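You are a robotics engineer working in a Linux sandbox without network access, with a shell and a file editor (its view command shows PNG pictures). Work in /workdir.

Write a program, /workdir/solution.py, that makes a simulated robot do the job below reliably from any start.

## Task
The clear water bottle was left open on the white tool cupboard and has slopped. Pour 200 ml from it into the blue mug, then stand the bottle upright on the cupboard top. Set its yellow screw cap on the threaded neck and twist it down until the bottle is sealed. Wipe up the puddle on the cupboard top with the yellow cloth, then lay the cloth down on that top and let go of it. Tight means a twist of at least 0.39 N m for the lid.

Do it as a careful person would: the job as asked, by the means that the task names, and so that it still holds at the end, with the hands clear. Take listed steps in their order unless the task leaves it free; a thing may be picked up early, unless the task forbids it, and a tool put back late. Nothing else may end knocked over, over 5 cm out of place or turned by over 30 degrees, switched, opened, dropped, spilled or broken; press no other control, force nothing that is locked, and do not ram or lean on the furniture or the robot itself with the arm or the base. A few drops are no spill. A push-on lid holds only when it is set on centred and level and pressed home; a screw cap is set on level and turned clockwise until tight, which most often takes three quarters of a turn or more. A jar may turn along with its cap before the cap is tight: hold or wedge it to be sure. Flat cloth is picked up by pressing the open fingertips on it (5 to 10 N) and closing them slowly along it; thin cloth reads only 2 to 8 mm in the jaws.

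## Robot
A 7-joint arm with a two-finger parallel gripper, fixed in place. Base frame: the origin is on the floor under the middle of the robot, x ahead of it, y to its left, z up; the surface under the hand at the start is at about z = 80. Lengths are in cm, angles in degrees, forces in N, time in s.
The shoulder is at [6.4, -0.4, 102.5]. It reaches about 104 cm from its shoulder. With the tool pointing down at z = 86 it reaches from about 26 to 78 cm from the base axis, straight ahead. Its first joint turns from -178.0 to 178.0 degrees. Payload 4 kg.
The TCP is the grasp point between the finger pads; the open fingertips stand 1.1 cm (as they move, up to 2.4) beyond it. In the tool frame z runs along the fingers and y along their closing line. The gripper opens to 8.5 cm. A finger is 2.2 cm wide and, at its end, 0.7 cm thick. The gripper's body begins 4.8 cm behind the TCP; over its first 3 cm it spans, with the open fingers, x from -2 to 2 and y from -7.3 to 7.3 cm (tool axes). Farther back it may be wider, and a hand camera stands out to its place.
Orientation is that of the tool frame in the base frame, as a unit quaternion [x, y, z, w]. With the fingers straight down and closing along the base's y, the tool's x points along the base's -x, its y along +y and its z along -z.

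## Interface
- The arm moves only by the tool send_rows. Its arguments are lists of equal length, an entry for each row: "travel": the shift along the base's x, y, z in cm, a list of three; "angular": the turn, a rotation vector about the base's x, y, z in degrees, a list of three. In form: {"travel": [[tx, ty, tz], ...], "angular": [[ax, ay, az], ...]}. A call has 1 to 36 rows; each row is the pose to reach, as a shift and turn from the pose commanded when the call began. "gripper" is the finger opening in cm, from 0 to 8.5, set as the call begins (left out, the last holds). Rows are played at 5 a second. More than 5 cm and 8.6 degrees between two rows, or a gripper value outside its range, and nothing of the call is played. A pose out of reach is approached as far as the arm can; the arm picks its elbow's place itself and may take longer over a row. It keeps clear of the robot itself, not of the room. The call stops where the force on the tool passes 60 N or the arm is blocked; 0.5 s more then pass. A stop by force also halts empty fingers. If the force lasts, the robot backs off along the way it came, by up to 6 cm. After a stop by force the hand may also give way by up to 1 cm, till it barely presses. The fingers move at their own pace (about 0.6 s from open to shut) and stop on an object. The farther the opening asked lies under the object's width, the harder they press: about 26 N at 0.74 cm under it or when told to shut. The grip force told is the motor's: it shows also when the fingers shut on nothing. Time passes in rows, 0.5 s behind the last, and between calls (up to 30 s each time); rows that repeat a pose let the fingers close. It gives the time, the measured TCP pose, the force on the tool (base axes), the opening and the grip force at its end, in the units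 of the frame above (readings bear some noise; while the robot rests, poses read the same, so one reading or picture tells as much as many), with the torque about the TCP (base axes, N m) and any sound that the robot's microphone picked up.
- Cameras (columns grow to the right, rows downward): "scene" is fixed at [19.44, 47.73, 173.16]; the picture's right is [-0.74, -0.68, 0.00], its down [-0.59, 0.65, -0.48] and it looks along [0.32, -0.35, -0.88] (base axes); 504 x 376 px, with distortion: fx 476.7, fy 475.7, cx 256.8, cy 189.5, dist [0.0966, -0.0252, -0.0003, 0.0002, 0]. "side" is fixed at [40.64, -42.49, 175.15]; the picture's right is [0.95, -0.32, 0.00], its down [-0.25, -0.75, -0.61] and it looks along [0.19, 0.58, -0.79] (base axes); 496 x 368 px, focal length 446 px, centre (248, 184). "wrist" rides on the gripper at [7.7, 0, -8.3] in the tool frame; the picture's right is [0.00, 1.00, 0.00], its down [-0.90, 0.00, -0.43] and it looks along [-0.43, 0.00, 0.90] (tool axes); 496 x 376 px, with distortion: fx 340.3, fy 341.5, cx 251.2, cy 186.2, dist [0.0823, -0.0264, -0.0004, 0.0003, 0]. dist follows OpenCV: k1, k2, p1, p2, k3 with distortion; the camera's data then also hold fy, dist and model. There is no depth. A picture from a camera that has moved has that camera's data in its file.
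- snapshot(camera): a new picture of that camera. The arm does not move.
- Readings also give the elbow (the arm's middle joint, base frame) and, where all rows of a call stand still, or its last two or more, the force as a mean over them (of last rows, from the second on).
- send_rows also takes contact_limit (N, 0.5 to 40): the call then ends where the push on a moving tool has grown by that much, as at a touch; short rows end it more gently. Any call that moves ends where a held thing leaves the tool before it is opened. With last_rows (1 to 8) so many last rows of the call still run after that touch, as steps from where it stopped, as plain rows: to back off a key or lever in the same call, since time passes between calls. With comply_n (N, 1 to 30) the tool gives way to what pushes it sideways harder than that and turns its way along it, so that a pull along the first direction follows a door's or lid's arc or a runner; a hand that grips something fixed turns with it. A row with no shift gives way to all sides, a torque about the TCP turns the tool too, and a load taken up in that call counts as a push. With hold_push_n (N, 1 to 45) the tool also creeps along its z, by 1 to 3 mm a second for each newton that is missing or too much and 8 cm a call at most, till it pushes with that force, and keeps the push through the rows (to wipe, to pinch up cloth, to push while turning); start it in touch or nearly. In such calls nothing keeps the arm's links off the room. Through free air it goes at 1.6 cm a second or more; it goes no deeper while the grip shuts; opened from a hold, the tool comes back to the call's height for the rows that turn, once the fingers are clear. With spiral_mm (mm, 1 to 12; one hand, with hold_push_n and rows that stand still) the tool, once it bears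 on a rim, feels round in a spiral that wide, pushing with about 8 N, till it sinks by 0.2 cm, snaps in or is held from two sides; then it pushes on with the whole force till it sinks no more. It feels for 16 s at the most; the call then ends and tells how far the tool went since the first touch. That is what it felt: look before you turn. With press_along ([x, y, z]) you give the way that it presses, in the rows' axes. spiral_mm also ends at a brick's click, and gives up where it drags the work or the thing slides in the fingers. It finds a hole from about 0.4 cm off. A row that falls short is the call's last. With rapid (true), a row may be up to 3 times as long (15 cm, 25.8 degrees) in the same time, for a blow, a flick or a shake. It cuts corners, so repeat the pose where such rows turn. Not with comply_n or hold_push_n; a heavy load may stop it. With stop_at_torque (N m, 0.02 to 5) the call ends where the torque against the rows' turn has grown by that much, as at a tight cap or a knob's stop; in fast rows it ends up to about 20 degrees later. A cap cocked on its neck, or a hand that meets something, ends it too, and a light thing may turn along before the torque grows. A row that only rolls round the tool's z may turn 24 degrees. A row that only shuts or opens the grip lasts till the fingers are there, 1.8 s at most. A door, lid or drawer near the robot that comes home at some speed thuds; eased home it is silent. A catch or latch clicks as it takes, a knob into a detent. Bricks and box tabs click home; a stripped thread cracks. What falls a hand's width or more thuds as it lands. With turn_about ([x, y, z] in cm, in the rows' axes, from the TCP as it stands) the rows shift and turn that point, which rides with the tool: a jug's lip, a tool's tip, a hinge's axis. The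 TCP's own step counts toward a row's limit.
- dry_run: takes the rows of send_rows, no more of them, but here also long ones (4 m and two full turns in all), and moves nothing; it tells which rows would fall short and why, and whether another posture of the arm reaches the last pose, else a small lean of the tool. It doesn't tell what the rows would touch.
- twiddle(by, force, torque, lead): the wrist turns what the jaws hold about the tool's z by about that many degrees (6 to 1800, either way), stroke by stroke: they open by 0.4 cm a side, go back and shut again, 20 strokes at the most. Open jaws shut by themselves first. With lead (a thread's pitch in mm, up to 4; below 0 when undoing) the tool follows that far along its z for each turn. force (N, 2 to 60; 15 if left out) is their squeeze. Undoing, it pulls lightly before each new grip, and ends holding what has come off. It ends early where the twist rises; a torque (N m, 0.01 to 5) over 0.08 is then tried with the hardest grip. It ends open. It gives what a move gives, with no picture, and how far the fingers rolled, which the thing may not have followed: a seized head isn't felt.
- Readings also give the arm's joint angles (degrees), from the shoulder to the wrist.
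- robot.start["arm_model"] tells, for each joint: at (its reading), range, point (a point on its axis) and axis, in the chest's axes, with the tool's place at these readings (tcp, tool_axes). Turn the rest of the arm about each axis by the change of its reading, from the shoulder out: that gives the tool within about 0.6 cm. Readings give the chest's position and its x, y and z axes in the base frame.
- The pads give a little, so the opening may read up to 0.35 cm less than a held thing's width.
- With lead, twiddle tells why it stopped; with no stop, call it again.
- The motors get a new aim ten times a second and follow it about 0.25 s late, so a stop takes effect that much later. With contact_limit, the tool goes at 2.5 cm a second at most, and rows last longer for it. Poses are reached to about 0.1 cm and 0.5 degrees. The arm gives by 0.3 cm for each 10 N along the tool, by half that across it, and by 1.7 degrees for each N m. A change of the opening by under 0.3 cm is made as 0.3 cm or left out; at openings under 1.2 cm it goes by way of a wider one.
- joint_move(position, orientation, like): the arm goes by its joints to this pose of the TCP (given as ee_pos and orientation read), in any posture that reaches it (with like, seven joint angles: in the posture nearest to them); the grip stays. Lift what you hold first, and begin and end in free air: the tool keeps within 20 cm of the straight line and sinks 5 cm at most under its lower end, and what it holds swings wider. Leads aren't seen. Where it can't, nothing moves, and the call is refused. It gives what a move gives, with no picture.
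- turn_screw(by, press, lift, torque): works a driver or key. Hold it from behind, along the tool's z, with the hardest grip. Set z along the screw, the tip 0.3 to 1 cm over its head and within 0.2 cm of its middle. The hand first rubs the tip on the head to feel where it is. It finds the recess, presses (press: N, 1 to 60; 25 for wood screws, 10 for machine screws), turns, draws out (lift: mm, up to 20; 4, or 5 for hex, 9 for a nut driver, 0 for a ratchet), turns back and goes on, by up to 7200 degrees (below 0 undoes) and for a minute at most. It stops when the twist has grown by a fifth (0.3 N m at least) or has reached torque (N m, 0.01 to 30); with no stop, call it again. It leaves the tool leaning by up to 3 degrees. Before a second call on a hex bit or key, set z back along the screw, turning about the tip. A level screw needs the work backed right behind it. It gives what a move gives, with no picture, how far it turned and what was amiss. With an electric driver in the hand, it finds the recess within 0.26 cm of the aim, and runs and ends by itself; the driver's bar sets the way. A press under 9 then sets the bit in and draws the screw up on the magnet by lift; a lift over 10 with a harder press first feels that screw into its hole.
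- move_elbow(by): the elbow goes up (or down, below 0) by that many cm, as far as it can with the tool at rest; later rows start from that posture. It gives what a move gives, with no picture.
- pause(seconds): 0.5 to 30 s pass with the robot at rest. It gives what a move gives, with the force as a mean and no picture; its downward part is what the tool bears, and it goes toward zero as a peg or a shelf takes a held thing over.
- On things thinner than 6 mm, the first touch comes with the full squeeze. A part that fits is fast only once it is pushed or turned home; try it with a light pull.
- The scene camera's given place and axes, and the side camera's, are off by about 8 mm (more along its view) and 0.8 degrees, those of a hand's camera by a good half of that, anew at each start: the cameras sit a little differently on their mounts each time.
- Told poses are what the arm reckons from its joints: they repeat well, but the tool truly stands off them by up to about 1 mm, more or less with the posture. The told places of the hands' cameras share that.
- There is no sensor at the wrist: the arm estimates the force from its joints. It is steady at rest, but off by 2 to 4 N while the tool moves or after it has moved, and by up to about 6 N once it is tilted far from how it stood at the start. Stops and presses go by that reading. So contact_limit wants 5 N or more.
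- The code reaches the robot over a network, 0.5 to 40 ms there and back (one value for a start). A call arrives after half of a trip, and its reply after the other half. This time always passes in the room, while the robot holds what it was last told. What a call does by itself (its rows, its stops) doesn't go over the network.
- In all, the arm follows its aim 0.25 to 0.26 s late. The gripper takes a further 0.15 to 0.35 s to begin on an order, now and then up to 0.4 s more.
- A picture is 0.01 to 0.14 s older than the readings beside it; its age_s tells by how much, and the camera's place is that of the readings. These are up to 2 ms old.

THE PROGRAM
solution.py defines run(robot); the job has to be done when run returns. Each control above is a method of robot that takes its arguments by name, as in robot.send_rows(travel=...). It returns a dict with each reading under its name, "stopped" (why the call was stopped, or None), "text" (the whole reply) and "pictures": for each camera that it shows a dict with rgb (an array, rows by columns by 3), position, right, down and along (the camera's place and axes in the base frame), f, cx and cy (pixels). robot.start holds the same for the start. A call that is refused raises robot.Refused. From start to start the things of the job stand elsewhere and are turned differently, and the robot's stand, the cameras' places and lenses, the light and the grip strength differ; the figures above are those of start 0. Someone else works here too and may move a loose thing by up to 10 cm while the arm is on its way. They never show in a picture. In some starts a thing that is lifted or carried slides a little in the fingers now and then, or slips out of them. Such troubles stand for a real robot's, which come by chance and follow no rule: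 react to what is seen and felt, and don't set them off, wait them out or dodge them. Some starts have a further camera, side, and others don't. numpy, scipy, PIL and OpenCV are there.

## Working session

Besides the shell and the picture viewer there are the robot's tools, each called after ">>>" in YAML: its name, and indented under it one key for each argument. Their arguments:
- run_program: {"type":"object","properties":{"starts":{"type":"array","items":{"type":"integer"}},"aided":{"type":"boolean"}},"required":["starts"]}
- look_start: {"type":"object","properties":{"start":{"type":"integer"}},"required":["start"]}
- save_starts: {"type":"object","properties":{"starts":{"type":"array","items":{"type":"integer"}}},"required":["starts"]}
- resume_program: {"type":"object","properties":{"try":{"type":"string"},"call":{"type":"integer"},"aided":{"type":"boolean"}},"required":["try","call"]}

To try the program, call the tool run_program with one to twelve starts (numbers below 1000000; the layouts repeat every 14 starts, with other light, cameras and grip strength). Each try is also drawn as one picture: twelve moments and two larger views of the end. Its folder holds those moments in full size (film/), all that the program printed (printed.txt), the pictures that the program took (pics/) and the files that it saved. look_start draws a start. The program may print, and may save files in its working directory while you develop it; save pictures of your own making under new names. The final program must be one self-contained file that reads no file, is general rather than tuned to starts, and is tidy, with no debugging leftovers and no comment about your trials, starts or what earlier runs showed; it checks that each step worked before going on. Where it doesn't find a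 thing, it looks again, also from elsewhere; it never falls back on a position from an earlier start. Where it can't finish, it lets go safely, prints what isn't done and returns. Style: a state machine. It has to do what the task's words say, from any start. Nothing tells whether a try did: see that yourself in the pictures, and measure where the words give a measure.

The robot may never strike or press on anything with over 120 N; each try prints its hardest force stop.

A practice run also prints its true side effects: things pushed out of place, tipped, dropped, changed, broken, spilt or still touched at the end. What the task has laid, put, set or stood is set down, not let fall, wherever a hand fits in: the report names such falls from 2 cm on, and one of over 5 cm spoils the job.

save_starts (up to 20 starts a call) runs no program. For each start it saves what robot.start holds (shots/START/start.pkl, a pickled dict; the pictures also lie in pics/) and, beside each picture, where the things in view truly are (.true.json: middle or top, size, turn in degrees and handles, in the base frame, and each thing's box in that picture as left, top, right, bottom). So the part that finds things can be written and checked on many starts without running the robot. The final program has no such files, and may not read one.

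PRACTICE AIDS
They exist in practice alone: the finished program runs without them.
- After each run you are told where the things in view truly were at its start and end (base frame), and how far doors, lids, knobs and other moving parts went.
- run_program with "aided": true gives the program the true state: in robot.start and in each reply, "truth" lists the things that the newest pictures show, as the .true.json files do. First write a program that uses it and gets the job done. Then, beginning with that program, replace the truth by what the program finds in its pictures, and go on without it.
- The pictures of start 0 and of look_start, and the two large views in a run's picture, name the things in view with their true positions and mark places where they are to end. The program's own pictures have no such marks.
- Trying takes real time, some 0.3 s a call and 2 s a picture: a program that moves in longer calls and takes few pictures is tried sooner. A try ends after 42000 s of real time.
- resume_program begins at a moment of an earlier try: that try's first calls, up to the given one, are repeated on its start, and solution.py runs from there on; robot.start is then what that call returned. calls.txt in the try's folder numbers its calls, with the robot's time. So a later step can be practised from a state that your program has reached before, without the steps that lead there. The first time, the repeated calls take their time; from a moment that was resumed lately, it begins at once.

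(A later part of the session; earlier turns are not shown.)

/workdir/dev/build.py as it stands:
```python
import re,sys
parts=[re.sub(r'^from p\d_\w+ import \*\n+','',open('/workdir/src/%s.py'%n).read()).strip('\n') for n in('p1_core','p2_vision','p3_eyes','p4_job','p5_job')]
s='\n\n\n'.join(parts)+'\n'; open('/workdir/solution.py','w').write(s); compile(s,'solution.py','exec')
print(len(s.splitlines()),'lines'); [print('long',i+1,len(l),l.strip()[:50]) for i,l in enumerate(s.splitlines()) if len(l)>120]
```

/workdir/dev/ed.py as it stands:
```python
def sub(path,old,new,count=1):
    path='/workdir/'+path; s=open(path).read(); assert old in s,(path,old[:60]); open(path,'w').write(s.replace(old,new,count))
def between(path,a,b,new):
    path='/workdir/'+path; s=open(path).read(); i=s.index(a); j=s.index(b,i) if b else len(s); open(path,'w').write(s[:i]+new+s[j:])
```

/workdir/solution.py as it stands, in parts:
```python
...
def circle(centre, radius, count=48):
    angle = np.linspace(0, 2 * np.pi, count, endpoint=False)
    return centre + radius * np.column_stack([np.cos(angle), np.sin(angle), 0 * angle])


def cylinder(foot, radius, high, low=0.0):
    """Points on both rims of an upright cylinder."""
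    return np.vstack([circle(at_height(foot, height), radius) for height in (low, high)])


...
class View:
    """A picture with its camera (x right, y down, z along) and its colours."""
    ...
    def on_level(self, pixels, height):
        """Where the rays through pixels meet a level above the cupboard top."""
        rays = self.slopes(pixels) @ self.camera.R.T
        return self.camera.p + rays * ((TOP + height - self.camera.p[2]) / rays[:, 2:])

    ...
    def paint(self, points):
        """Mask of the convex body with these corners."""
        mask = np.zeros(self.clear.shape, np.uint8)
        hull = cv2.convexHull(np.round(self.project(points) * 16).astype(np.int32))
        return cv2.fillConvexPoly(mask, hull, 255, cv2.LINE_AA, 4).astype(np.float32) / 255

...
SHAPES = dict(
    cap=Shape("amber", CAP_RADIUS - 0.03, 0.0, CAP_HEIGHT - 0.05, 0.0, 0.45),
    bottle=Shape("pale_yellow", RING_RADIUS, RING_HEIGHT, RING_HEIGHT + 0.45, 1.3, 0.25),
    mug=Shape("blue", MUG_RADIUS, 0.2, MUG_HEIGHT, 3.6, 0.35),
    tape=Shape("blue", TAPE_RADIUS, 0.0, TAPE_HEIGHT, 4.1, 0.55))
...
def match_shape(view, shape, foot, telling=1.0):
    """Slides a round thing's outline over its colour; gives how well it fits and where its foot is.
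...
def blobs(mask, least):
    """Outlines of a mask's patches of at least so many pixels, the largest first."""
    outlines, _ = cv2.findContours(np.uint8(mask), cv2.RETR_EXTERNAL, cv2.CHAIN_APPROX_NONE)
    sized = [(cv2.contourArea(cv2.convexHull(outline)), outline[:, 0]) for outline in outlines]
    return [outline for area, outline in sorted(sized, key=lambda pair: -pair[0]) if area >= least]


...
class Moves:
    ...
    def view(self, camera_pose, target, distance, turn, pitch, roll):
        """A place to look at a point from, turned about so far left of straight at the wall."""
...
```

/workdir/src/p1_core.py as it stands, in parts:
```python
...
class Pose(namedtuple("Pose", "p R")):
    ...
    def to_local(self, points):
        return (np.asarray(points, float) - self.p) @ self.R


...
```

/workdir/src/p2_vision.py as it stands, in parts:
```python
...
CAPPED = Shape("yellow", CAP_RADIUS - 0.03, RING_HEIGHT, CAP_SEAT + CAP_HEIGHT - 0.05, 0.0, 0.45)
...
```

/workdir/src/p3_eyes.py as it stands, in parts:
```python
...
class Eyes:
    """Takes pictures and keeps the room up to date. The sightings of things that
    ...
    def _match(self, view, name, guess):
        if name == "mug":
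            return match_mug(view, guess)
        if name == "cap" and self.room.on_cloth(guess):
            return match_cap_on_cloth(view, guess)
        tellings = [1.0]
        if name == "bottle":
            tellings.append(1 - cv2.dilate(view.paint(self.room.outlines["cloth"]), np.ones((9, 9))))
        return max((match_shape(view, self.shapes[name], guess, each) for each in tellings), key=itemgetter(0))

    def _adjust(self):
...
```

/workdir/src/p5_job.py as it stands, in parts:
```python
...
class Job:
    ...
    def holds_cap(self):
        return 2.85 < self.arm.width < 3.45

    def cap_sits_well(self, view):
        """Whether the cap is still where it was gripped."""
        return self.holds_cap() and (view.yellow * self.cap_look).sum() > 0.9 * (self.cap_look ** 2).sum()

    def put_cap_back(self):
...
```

```bash
cd /workdir && sed -n 440,649p src/p5_job.py
```

```text
            if not self.holds_cap() or abs(rims[-1] - BOTTLE_HEIGHT) > 0.8:
                break
            likeliest, rim = cv2.GaussianBlur(chance, (0, 0), 0.05 / cell).argmax(), np.median(rims[-5:])
            tap([x.flat[likeliest], y.flat[likeliest], 0], max(rim, rims[-1]))
            if underside()[2] < rim - 0.12:
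                arm.press(8, -UP)
                self.unload(-UP)
                if underside()[2] < rim - 0.4:
                    return self.holds_cap()
            at_x, at_y, height = underside()
            chance[np.hypot(x - at_x, y - at_y) < 0.08] *= 0.2
            rims.append(height)
        return False

    def cap_is_on(self):
        self.eyes.shapes["bottle"] = CAPPED
        self.eyes.shapes.pop("cap", None)
        self.leave_cap()
        return self.thread_cap

    def unload(self, along):
        """Takes the push along a direction off, so that the hand stays put when it opens."""
        for _ in range(4):
            push = -self.arm.force @ along
            if push < 3.5:
                return
            self.arm.play([self.arm.pose.moved(-0.045 * push * along)] * 2)

    def thread_cap(self):
        """Runs the cap down stroke by stroke. Once it seats, the bottle merely turns along."""
        arm, aimed_at = self.arm, self.room.places["bottle"]
        plan = self.need(self.moves.thread(), "turn the cap")
        self.travel(plan, 4.6)
        shift = self.last_look("bottle", aimed_at)
        if shift is None:
            return self.thread_cap
        heading, lean, span = plan.detail
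        axis = at_height(aimed_at + shift, CAP_SEAT + 0.15)
        start = cap_grip(axis, heading, lean, 0.25)
        self.cap_in_hand = start.to_local(axis)
        arm.move(start.moved(2.5 * UP), start, start, step=1.5)
        for _ in range(int(np.ceil(430 / span))):
            arm.grip(0, rows=3)
            arm.press(8, -UP, rows=4)
            arm.press(8, -UP, arc(arm.pose, -UP, span, axis))
            self.unload(-UP)
            arm.grip(4.6, rows=2)
            arm.play([*arc(start, -UP, span, axis)[::-1], start, start])
        self.leave_cap()
        return self.tighten_cap

    def tighten_cap(self):
        """Carries the bottle by its cap to where it can be tilted into the corner."""
        arm, aimed_at = self.arm, self.room.places["bottle"]
        plan = self.need(self.moves.wedge(), "wedge the bottle in the corner")
        self.travel(plan, 4.6)
        shift = self.last_look("bottle", aimed_at)
        if shift is None:
            return self.tighten_cap
        self.wedge = plan.detail
        grip, stood = self.wedge.grip.moved(shift), self.wedge.stood
        arm.move(grip.moved(1.5 * UP), grip, grip, step=1.5)
        arm.settle_at(grip)
        arm.grip(0)
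        self.held, self.home = "bottle", stood
        self.cap_in_hand = arm.pose.to_local(at_height(aimed_at + shift, CAP_SEAT)) * [1, 0, 1]
        arm.move(grip.moved(1.2 * UP), step=0.4)
        if self.holds_cap():
            arm.move(stood.moved(1.2 * UP), step=1.0)
        if not self.holds_cap():
            return self.regrip_cap
        if not arm.touch(-2.0 * UP, limit=7, step=0.15):
            return self.cap_came_off
        return self.twist_in_corner if arm.pose.height < stood.height + 0.3 else self.regrip_cap

    def leave_cap(self):
        """Opens the fingers on the bottle's cap and looks where the bottle stands."""
        arm, under = self.arm, self.arm.pose.to_base(self.cap_in_hand)
        arm.grip(4.8)
        self.held = None
        arm.move(arm.pose.moved(3 * UP), sighting(under, arm.pose.R))
        self.eyes.forget("bottle")
        self.room.places["bottle"] = at_height(under, 0)
        self.find("bottle")

    def regrip_cap(self):
        """Stands a bottle that has slid in the fingers down, to take it anew."""
        if self.holds_cap():
            self.set_down(self.home.height)
        self.leave_cap()
        return self.tighten_cap

    def cap_came_off(self):
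        """The bottle did not come along, so the thread has not taken: the cap has to be set on anew."""
        self.held, self.home = "cap", Pose(self.cap_home - self.arm.pose.R @ self.cap_in_hand, self.arm.pose.R)
        self.eyes.shapes = dict(SHAPES)
        self.eyes.current.pop("bottle", None)
        return self.put_cap_back

    def twist_in_corner(self):
        arm, (_, stood, tilting, away, slide, nook) = self.arm, self.wedge
        on_axis = self.cap_in_hand
        self.home = stood
        arm.play([stood, *tilting])
        if arm.touch(-(slide + 2.5) * away, limit=12, step=0.5) and self.holds_cap():
            self.tightness = max(self.tightness, self.twist(on_axis, nook))
        turned = tilting[-1].R.T @ arm.pose.R
        back = [Pose(pose.to_base(on_axis - turned @ on_axis), pose.R @ turned) for pose in [*tilting[::-1], stood]]
        arm.move(back[0], step=0.7)
        arm.play(back)
        arm.touch(-1.2 * UP)
        self.leave_cap()
        if self.tightness < 1.15 * TIGHT_NM and self.visits["twist_in_corner"] < 3:
            return self.tighten_cap
        if self.tightness >= TIGHT_NM:
            self.finished("seal the bottle")
        print(f"The cap took a twist of {self.tightness:.2f} N m.")
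        return self.check_puddle

    def twist(self, on_axis, foot):
        """Turns the cap of the wedged bottle in strokes; gives the greatest twist felt. The corner holds the bottle
        the better the harder it is pushed in, so the push grows until the pads begin to slide down the cap."""
        arm, twists, unslid = self.arm, [0.0], None

        def to_foot():
            return foot - arm.pose.to_base(on_axis)

        def turning(degrees, step):
            return arc(arm.pose, unit(to_foot()), degrees, arm.pose.to_base(on_axis), step)

        for push in self.PUSHES:
            arm.press(push, unit(to_foot()), rows=12)
            axis, unslid = unit(to_foot()), unslid or np.linalg.norm(to_foot())
            idle, turned, slid = arm.torque @ axis, 0.0, False
            while turned < WEDGE_TWIST and not slid:
                arm.press(push, axis, turning(WEDGE_TWIST / 2, 2.0))
                twists.append(idle - arm.torque @ axis)
                turned, slid = turned + WEDGE_TWIST / 2, np.linalg.norm(to_foot()) < unslid - 0.4
            self.unload(axis)
            if slid:
                break
            arm.play(turning(-turned, 4.0))
        return max(twists)

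    # ------------------------------------------------------------------ wiping

    def check_puddle(self):
        """Takes a fresh look at the puddle and at what stands beside it."""
        self.look_at(self.room.place_of("puddle") + 6 * self.room.frame.R[:, 0], 46, -35, 68)
        return self.take_cloth

    def take_cloth(self):
        arm = self.arm
        self.search("cloth")
        plan = self.need(self.moves.pinch(), "pick the cloth up")
        self.travel(plan, CLOTH_OPENING)
        if self.eyes.cloth_has_moved():
            return self.take_cloth
        pinch = plan.path[-1]
        arm.move(pinch.moved(3 * UP))
        arm.touch(-3.5 * UP, limit=5, step=0.2)
        arm.press(7, -UP, rows=5)
        for opening in (5.2, 3.9, 2.6, 1.3, 0):
            arm.press(7, -UP, rows=4, gripper=opening)
        self.held, self.home = "cloth", pinch
        arm.move(arm.pose.moved(5 * UP), step=1.0)
        arm.move(plan.path[0], step=2.0)
        return self.wipe if self.holds_cloth() else self.take_cloth

    def holds_cloth(self):
        if self.arm.width < 0.15:
            self.held = None
        return self.held is not None

    def wipe(self):
        arm = self.arm
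        (above, poses), lifted = self.need(self.moves.wipe(), "wipe").detail, arm.pose
        arm.move(above, poses[0].moved(1.5 * UP), step=2.0)
        if self.holds_cloth():
            arm.press(7, -UP, rows=8)
            for goal in [*poses[1:], *poses[-2::-1]]:
                arm.press(7, -UP, through([arm.pose, goal.raised_to(arm.pose.height)], 0.9))
        arm.move(arm.pose.raised_to(lifted.height), lifted, step=2.0)
        return self.lay_cloth if self.holds_cloth() else self.take_cloth

    def lay_cloth(self):
        arm = self.arm
        arm.move(arm.pose.raised_to(5.5), step=1.5)
        arm.touch(-2.0 * UP, limit=5)
        arm.grip(6.0)
        self.held = None
        arm.move(arm.pose.moved(15 * UP))
        return self.check_top

    def check_top(self):
        """Sees that the cloth lies on the top and that the puddle is gone."""
        self.search("cloth")
        self.finished("lay the cloth down")
        place = self.room.place_of("puddle")
        self.eyes.forget("puddle")
        wet = self.look_at(place, 36, -35, 68).found.get("puddle")
        if wet is None or apart(wet, place) > 14:
            self.finished("wipe up the puddle")
        elif self.visits["check_top"] < 3:
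            return self.take_cloth
        return None


def run(robot):
    Job(robot).run()
```

```bash
cd /workdir && cat > dev/capcheck.py <<'EOF'
import sys,glob,json,os,re
sys.path.insert(0,'/workdir')
import numpy as np, cv2
import solution as S
def load(p):
    d=json.load(open(p[:-4]+'.json')); d['rgb']=cv2.imread(p)[...,::-1]; return S.View(d)
def pairs(run):
    pics=sorted(glob.glob(run+'/pics/*_wrist.png'))
    out=[]
    for i,p in enumerate(pics[:-1]):
        d=json.load(open(p[:-4]+'.json'))
        if d['position'][2]<94.5 and d['along'][2]<-0.75:
            n=json.load(open(pics[i+1][:-4]+'.json'))
            if n['position'][2]>108: out.append((p,pics[i+1]))
    return out
if __name__=='__main__':
  for run in sorted(glob.glob('/workdir/runs/07[0-9]_*'))+sorted(glob.glob('/workdir/runs/06[0-9]_*')):
    for a,b in pairs(run):
        A,B=load(a),load(b)
        best=None
        for o in S.blobs(A.yellow>0.4,500):
            g=A.on_level((o.min(0)+o.max(0))/2,0.6)[0]
            f=S.match_shape(A,S.SHAPES['cap'],g)
            if best is None or f[0]>best[0]: best=f
        sh=S.SHAPES['cap']._replace(colour='yellow')
        for o in S.blobs(A.yellow>0.4,500):
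            g=A.on_level((o.min(0)+o.max(0))/2,0.6)[0]
            f=S.match_shape(A,sh,g)
            if best is None or f[0]>best[0]: best=f
        if best is None or best[0]<0.3: continue
        m=A.paint(S.cylinder(best[1],S.CAP_RADIUS+0.3,S.CAP_HEIGHT+0.3,-0.1))
        L=A.yellow*m
        print(os.path.basename(run),os.path.basename(a)[:3],os.path.basename(b)[:3],'fit %.2f'%best[0],'yellow %.3f pale %.3f'%((B.yellow*L).sum()/(L**2).sum(),(B.pale_yellow*L).sum()/(L**2).sum()),'pale/sum %.3f'%((B.pale_yellow*L).sum()/L.sum()), 'area %d'%L.sum())
EOF
python3 dev/capcheck.py
```

```text
077_start6006 126 129 fit 0.80 yellow 1.009 pale 1.034 pale/sum 0.992 area 5509
077_start6010 113 116 fit 0.81 yellow 1.011 pale 1.036 pale/sum 0.995 area 5440
077_start6013 121 124 fit 0.76 yellow 1.002 pale 1.024 pale/sum 0.989 area 4901
077_start6014 112 115 fit 0.81 yellow 1.003 pale 1.038 pale/sum 0.995 area 5709
077_start6015 129 133 fit 0.80 yellow 0.974 pale 1.027 pale/sum 0.982 area 6295
077_start6016 113 117 fit 0.80 yellow 0.968 pale 1.023 pale/sum 0.981 area 5472
077_start6017 127 131 fit 0.85 yellow 1.010 pale 1.035 pale/sum 0.996 area 5917
077_start6018 111 115 fit 0.81 yellow 0.973 pale 1.022 pale/sum 0.982 area 6479
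078_start6007 132 135 fit 0.71 yellow 1.010 pale 1.039 pale/sum 0.995 area 4657
078_start6008 132 136 fit 0.82 yellow 1.017 pale 1.038 pale/sum 0.997 area 5593
078_start6009 115 119 fit 0.83 yellow 1.008 pale 1.034 pale/sum 0.993 area 5713
078_start6011 131 134 fit 0.74 yellow 1.014 pale 1.033 pale/sum 0.992 area 4847
078_start6012 150 153 fit 0.81 yellow 1.016 pale 1.038 pale/sum 0.999 area 5582
078_start6019 128 131 fit 0.75 yellow 0.915 pale 0.939 pale/sum 0.903 area 4970
078_start6019 164 167 fit 0.68 yellow 0.659 pale 0.995 pale/sum 0.893 area 4720
078_start6019 188 191 fit 0.69 yellow 0.759 pale 1.055 pale/sum 0.951 area 4782
078_start6019 232 235 fit 0.70 yellow 0.807 pale 1.073 pale/sum 0.972 area 4844
078_start6019 255 258 fit 0.68 yellow 0.805 pale 1.087 pale/sum 0.966 area 4701
078_start6019 278 281 fit 0.71 yellow 0.812 pale 1.064 pale/sum 0.973 area 4897
078_start6019 341 344 fit 0.71 yellow 0.805 pale 1.061 pale/sum 0.966 area 4867
078_start6019 363 366 fit 0.70 yellow 0.796 pale 1.071 pale/sum 0.968 area 4834
078_start6019 385 388 fit 0.70 yellow 0.788 pale 1.070 pale/sum 0.963 area 4844
078_start6019 408 412 fit 0.71 yellow 0.795 pale 1.067 pale/sum 0.971 area 4889
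```

```bash
cd /workdir && sed -n 116,150p src/p2_vision.py && cat > dev/capcheck2.py <<'EOF'
import sys,glob,json,os
sys.path.insert(0,'/workdir'); sys.path.insert(0,'/workdir/dev')
from capcheck import *
for run in sorted(glob.glob('/workdir/runs/07[78]_*')):
    ps=pairs(run)
    if not ps or '6019' in run: continue
    last=ps[-1][1]
    row=[]
    for p in [q for q in sorted(glob.glob(run+'/pics/*_wrist.png')) if q>last][:7]:
        V=load(p); res=[]
        for col in ('yellow','pale_yellow'):
            sh=S.CAPPED._replace(colour=col); best=(0,np.zeros(3))
            for o in S.blobs(getattr(V,col)>0.4,25)[:8]:
                g=V.on_level((o.min(0)+o.max(0))/2,(sh.low+sh.high)/2)[0]
                w=np.ptp(o,axis=0).max()*V.camera.to_local(g)[2]/V.lens[0,0]
                if not 0.6<w/(2*sh.radius)<2.2: continue
                f=S.match_shape(V,sh,g)
                if f[0]>best[0]: best=f
            res.append(best)
        row.append('%s %.2f/%.2f d%.2f'%(os.path.basename(p)[:3],res[0][0],res[1][0],np.linalg.norm(res[0][1]-res[1][1]) if res[0][0] and res[1][0] else -1))
    print(os.path.basename(run)[-4:],' | '.join(row))
EOF
python3 dev/capcheck2.py
python3 - <<'EOF'
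import sys; sys.path.insert(0,'/workdir/dev')
from capcheck import *
ims=[]
for n in ('161','164','167','191'):
    p='/workdir/runs/078_start6019/pics/%s_wrist.png'%n; V=load(p)
    ims.append(np.vstack([cv2.imread(p),cv2.cvtColor(np.uint8(V.yellow*255),cv2.COLOR_GRAY2BGR),cv2.cvtColor(np.uint8(V.pale_yellow*255),cv2.COLOR_GRAY2BGR)]))
cv2.imwrite('/workdir/view/pale.png',cv2.resize(np.hstack(ims),None,fx=0.75,fy=0.75))
EOF
```

```text
        window = np.pad(colour, pad)[y:y + h + 2 * pad, x:x + w + 2 * pad]
        fits = cv2.matchTemplate(cv2.GaussianBlur(window, (0, 0), 1.2),
                                 (coloured - around)[y:y + h, x:x + w], cv2.TM_CCORR)
        foot = at_height(view.on_level(anchor + peak(fits) - pad, middle)[0], 0)
    pixels = view.project(ends)
    whole = (pixels > 1).all() and (pixels < np.array(colour.shape[::-1]) - 2).all()
    if not whole or np.average(view.clear, weights=coloured) < 0.93 or (telling * body).sum() < 0.6 * body.sum():
        return 0.0, foot
    inside, outside = ((colour * part).sum() / max((telling * part).sum(), 1.0) for part in (coloured, around))
    return inside - 1.5 * outside, foot


def peak(scores):
    """Column and row of the highest score, to a fraction of a cell."""
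    row, column = np.array(np.unravel_index(scores[1:-1, 1:-1].argmax(), np.subtract(scores.shape, 2))) + 1
    lines = scores[row, column - 1:column + 2], scores[row - 1:row + 2, column]
    return np.array([column, row]) + [np.clip((c - a) / max(4 * b - 2 * a - 2 * c, 1e-6), -1, 1) for a, b, c in lines]


def refine(scores, guess, steps, reach=4):
    """The best of ever finer grids round a guess, and its score."""
    grid = np.array(list(product(range(-reach, reach + 1), repeat=len(guess))), float)
    for step in steps:
        guesses = guess + grid * step
        found = scores(guesses)
        guess = guesses[found.argmax()]
    return guess, found.max()


def blobs(mask, least):
    """Outlines of a mask's patches of at least so many pixels, the largest first."""
    outlines, _ = cv2.findContours(np.uint8(mask), cv2.RETR_EXTERNAL, cv2.CHAIN_APPROX_NONE)
    sized = [(cv2.contourArea(cv2.convexHull(outline)), outline[:, 0]) for outline in outlines]
    return [outline for area, outline in sorted(sized, key=lambda pair: -pair[0]) if area >= least]

6006 149 0.92/0.94 d0.00 | 151 0.79/0.72 d0.01 | 185 0.81/0.71 d0.02 | 188 0.87/0.92 d0.00 | 223 0.86/0.92 d0.01 | 230 0.87/0.92 d0.01 | 262 0.85/0.89 d0.00
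6010 131 0.91/0.95 d0.00 | 134 0.83/0.78 d0.01 | 167 0.83/0.71 d0.01 | 170 0.82/0.68 d0.01 | 215 0.83/0.75 d0.01 | 219 0.00/0.05 d-1.00 | 221 0.00/0.00 d-1.00
6013 141 0.82/0.85 d0.01 | 144 0.00/0.00 d-1.00 | 177 0.73/0.71 d0.04 | 181 0.79/0.84 d0.00 | 225 0.78/0.83 d0.01 | 228 0.00/0.04 d-1.00 | 230 0.00/0.00 d-1.00
6014 133 0.92/0.95 d0.01 | 135 0.86/0.77 d0.00 | 188 0.88/0.92 d0.01 | 191 0.87/0.93 d0.01 | 241 0.00/0.00 d-1.00 | 245 0.00/0.05 d-1.00 | 247 0.00/0.00 d-1.00
6015 154 0.93/0.87 d0.01 | 156 0.92/0.82 d0.01 | 193 0.92/0.91 d0.00 | 196 0.90/0.82 d0.01 | 245 0.89/0.00 d-1.00 | 248 0.00/0.04 d-1.00 | 250 0.00/0.00 d-1.00
6016 132 0.85/0.90 d0.00 | 135 0.85/0.90 d0.01 | 185 0.81/0.74 d0.03 | 188 0.81/0.73 d0.04 | 239 0.00/0.00 d-1.00 | 242 0.80/0.87 d0.01 | 246 0.78/0.00 d-1.00
6017 146 0.95/0.91 d0.00 | 148 0.85/0.74 d0.01 | 182 0.87/0.76 d0.00 | 184 0.88/0.76 d0.00 | 221 0.86/0.78 d0.00 | 223 0.89/0.83 d0.00 | 262 0.00/0.00 d-1.00
6018 130 0.94/0.85 d0.01 | 132 0.81/0.67 d0.01 | 168 0.90/0.79 d0.01 | 172 0.93/0.94 d0.01 | 215 0.93/0.93 d0.01 | 219 0.00/0.06 d-1.00 | 221 0.00/0.00 d-1.00
6007 151 0.80/0.84 d0.00 | 153 0.00/0.00 d-1.00 | 187 0.73/0.64 d0.19 | 190 0.77/0.81 d0.01 | 233 0.75/0.80 d0.01 | 237 0.00/0.00 d-1.00 | 239 0.00/0.05 d-1.00
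6008 158 0.93/0.94 d0.00 | 161 0.92/0.94 d0.00 | 227 0.88/0.92 d0.00 | 231 0.89/0.93 d0.01 | 274 0.80/0.78 d0.02 | 277 0.84/0.90 d0.02 | 279 0.00/0.08 d-1.00
6009 146 0.94/0.93 d0.00 | 148 0.78/0.70 d0.00 | 185 0.84/0.74 d0.01 | 187 0.85/0.75 d0.01 | 230 0.86/0.80 d0.00 | 235 0.00/0.04 d-1.00 | 238 0.00/0.00 d-1.00
6011 148 0.83/0.87 d0.00 | 150 0.00/0.00 d-1.00 | 186 0.71/0.00 d-1.00 | 189 0.75/0.00 d-1.00 | 230 0.00/0.00 d-1.00 | 234 0.00/0.00 d-1.00 | 236 0.00/0.00 d-1.00
6012 178 0.91/0.95 d0.01 | 181 0.00/0.00 d-1.00 | 214 0.84/0.72 d0.01 | 216 0.83/0.00 d-1.00 | 258 0.84/0.79 d0.00 | 261 0.00/0.00 d-1.00 | 263 0.00/0.00 d-1.00
```

View /workdir/view/pale.png

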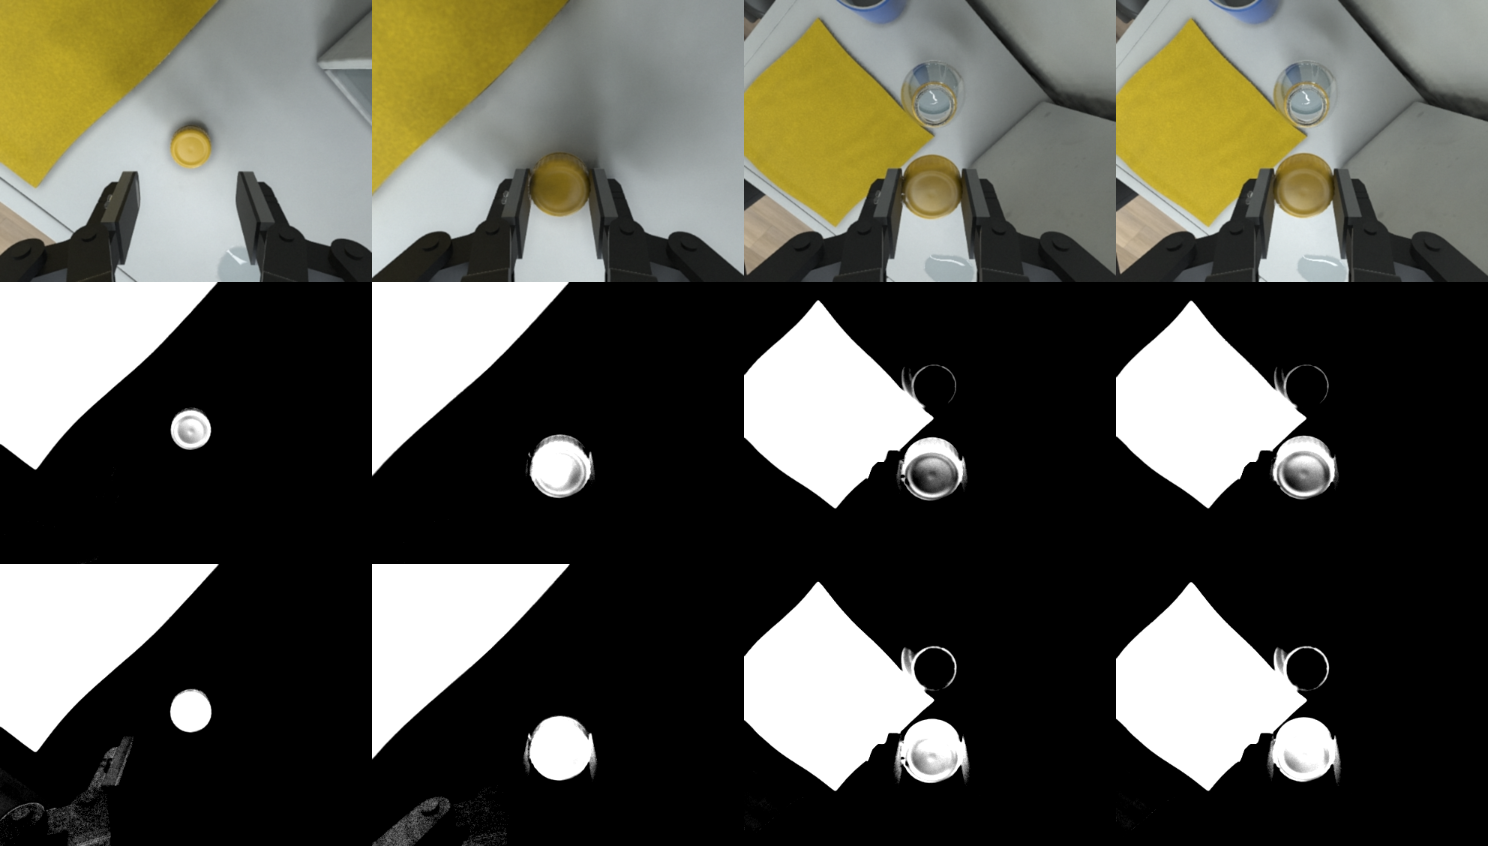

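```bash
cd /workdir && python3 - <<'EOF'
import sys; sys.path.insert(0,'dev')
from ed import *
sub('src/p5_job.py','''        """Whether the cap is still where it was gripped."""
        return self.holds_cap() and (view.yellow * self.cap_look).sum() > 0.9 * (self.cap_look ** 2).sum()
''','''        """Whether the cap is still where it was gripped, even if glare pales it here."""
        return self.holds_cap() and ((view.pale_yellow > 0.3) * self.cap_look).sum() > 0.92 * self.cap_look.sum()
''')
sub('src/p3_eyes.py','''        tellings = [1.0]
        if name == "bottle":
            tellings.append(1 - cv2.dilate(view.paint(self.room.outlines["cloth"]), np.ones((9, 9))))
        return max((match_shape(view, self.shapes[name], guess, each) for each in tellings), key=itemgetter(0))
''','''        shapes, tellings = [self.shapes[name]], [1.0]
        if name == "bottle":
            tellings.append(1 - cv2.dilate(view.paint(self.room.outlines["cloth"]), np.ones((9, 9))))
        if CAPPED in shapes:
            shapes.append(CAPPED._replace(colour="pale_yellow"))  # as it looks in glare
        return max((match_shape(view, shape, guess, telling) for shape, telling in product(shapes, tellings)),
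                   key=itemgetter(0))
''')
EOF
python3 dev/build.py && diff solution_077.py solution.py; python3 -m pyflakes solution.py 2>/dev/null; python3 - <<'EOF'
import sys; sys.path.insert(0,'/workdir/dev')
from capcheck import *
for run in sorted(glob.glob('/workdir/runs/07[78]_*')):
    for a,b in pairs(run):
        A,B=load(a),load(b); best=(0,None); sh=S.SHAPES['cap']._replace(colour='yellow')
        for o in S.blobs(A.yellow>0.4,500):
            f=S.match_shape(A,sh,A.on_level((o.min(0)+o.max(0))/2,0.6)[0])
            if f[0]>best[0]: best=f
        if best[0]<0.3: continue
        L=A.yellow*A.paint(S.cylinder(best[1],S.CAP_RADIUS+0.3,S.CAP_HEIGHT+0.3,-0.1))
        new=lambda d:((np.roll(B.pale_yellow,d,0)>0.3)*L).sum()/L.sum()
        old=lambda d:(np.roll(B.yellow,d,0)*L).sum()/(L**2).sum()
        print(run[-4:],a[-13:-10],'new',' '.join('%.2f'%new(d) for d in (0,4,-4,8,-8,12,-12)),'| old',' '.join('%.2f'%old(d) for d in (0,4,-4,8,-8,12,-12)))
# the matcher, through Eyes._match
from types import SimpleNamespace as NS
V=load('/workdir/runs/077_start6006/pics/149_wrist.png'); sh=S.CAPPED
for o in S.blobs(V.yellow>0.4,25)[:3]:
    g=V.on_level((o.min(0)+o.max(0))/2,(sh.low+sh.high)/2)[0]
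    e=NS(shapes=dict(S.SHAPES,bottle=S.CAPPED),room=NS(outlines=dict(cloth=S.circle(np.array([40,20,80.]),10)),on_cloth=lambda g:False))
    print([np.round(S.Eyes._match(e,V,n,g)[0],2) for n in ('bottle','cap','tape','mug')])
EOF
```

```text
2031 lines
861c861
<         tellings = [1.0]
---
>         shapes, tellings = [self.shapes[name]], [1.0]
864c864,867
<         return max((match_shape(view, self.shapes[name], guess, each) for each in tellings), key=itemgetter(0))
---
>         if CAPPED in shapes:
>             shapes.append(CAPPED._replace(colour="pale_yellow"))  # as it looks in glare
>         return max((match_shape(view, shape, guess, telling) for shape, telling in product(shapes, tellings)),
>                    key=itemgetter(0))
1761,1762c1764,1765
<         """Whether the cap is still where it was gripped."""
<         return self.holds_cap() and (view.yellow * self.cap_look).sum() > 0.9 * (self.cap_look ** 2).sum()
---
>         """Whether the cap is still where it was gripped, even if glare pales it here."""
>         return self.holds_cap() and ((view.pale_yellow > 0.3) * self.cap_look).sum() > 0.92 * self.cap_look.sum()
6006 126 new 1.00 0.99 1.00 0.97 0.99 0.94 0.99 | old 1.01 0.99 1.01 0.96 1.01 0.92 1.00
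6010 113 new 1.00 1.00 1.00 0.99 1.00 0.98 1.00 | old 1.01 0.99 1.02 0.99 1.02 0.97 1.02
6013 121 new 0.99 0.99 0.99 0.98 0.98 0.96 0.97 | old 1.00 0.98 1.00 0.97 0.99 0.95 0.98
6014 112 new 1.00 0.99 1.00 0.97 0.99 0.94 0.99 | old 1.00 0.98 1.01 0.96 1.01 0.93 1.00
6015 129 new 0.99 0.97 0.96 0.93 0.92 0.89 0.88 | old 0.97 0.95 0.95 0.91 0.90 0.86 0.86
6016 113 new 1.00 0.98 0.96 0.93 0.91 0.89 0.87 | old 0.97 0.94 0.94 0.90 0.89 0.86 0.85
6017 127 new 1.00 1.00 1.00 0.98 1.00 0.95 1.00 | old 1.01 0.99 1.01 0.97 1.01 0.94 1.01
6018 111 new 0.99 0.97 0.95 0.93 0.90 0.89 0.85 | old 0.97 0.95 0.93 0.91 0.88 0.87 0.82
6007 132 new 1.00 0.99 0.99 0.98 0.98 0.96 0.96 | old 1.01 0.99 1.01 0.98 1.00 0.96 0.98
6008 132 new 1.00 0.96 1.00 0.90 1.00 0.85 1.00 | old 1.02 0.96 1.02 0.91 1.02 0.84 1.02
6009 115 new 1.00 0.99 0.99 0.98 0.98 0.95 0.96 | old 1.01 0.99 1.00 0.97 0.99 0.94 0.98
6011 131 new 1.00 0.99 0.99 0.99 0.98 0.98 0.97 | old 1.01 1.00 1.01 0.99 1.00 0.99 0.99
6012 150 new 1.00 1.00 1.00 1.00 1.00 0.99 1.00 | old 1.02 1.00 1.02 1.00 1.03 1.00 1.03
6019 128 new 0.91 0.91 0.92 0.91 0.92 0.92 0.93 | old 0.92 0.92 0.92 0.92 0.92 0.93 0.92
6019 164 new 0.97 0.94 0.99 0.89 0.95 0.84 0.90 | old 0.66 0.64 0.66 0.61 0.60 0.59 0.53
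6019 188 new 0.99 0.96 0.99 0.93 0.94 0.87 0.88 | old 0.76 0.74 0.73 0.71 0.67 0.68 0.60
6019 232 new 1.00 0.97 0.96 0.93 0.90 0.88 0.85 | old 0.81 0.79 0.75 0.76 0.69 0.71 0.62
6019 255 new 1.00 0.97 0.96 0.93 0.91 0.88 0.85 | old 0.81 0.79 0.75 0.76 0.68 0.71 0.62
6019 278 new 1.00 0.97 0.96 0.94 0.91 0.89 0.85 | old 0.81 0.80 0.76 0.77 0.70 0.73 0.63
6019 341 new 0.99 0.97 0.96 0.94 0.90 0.89 0.84 | old 0.80 0.80 0.75 0.77 0.69 0.73 0.62
6019 363 new 1.00 0.97 0.96 0.93 0.91 0.88 0.85 | old 0.80 0.78 0.74 0.75 0.68 0.71 0.62
6019 385 new 1.00 0.97 0.96 0.94 0.91 0.88 0.85 | old 0.79 0.77 0.73 0.75 0.67 0.71 0.60
6019 408 new 1.00 0.97 0.96 0.93 0.91 0.88 0.85 | old 0.79 0.78 0.74 0.74 0.68 0.70 0.61
[np.float64(0.0), np.float32(0.0), np.float32(0.0), np.float64(-0.23)]
[np.float32(0.94), np.float32(-0.07), np.float32(0.0), np.float64(-0.02)]
```

```bash
cd /workdir && cp solution.py solution_079.py && rm -rf src_bak10 && cp -r src src_bak10 && echo ok
```

```text
ok
```

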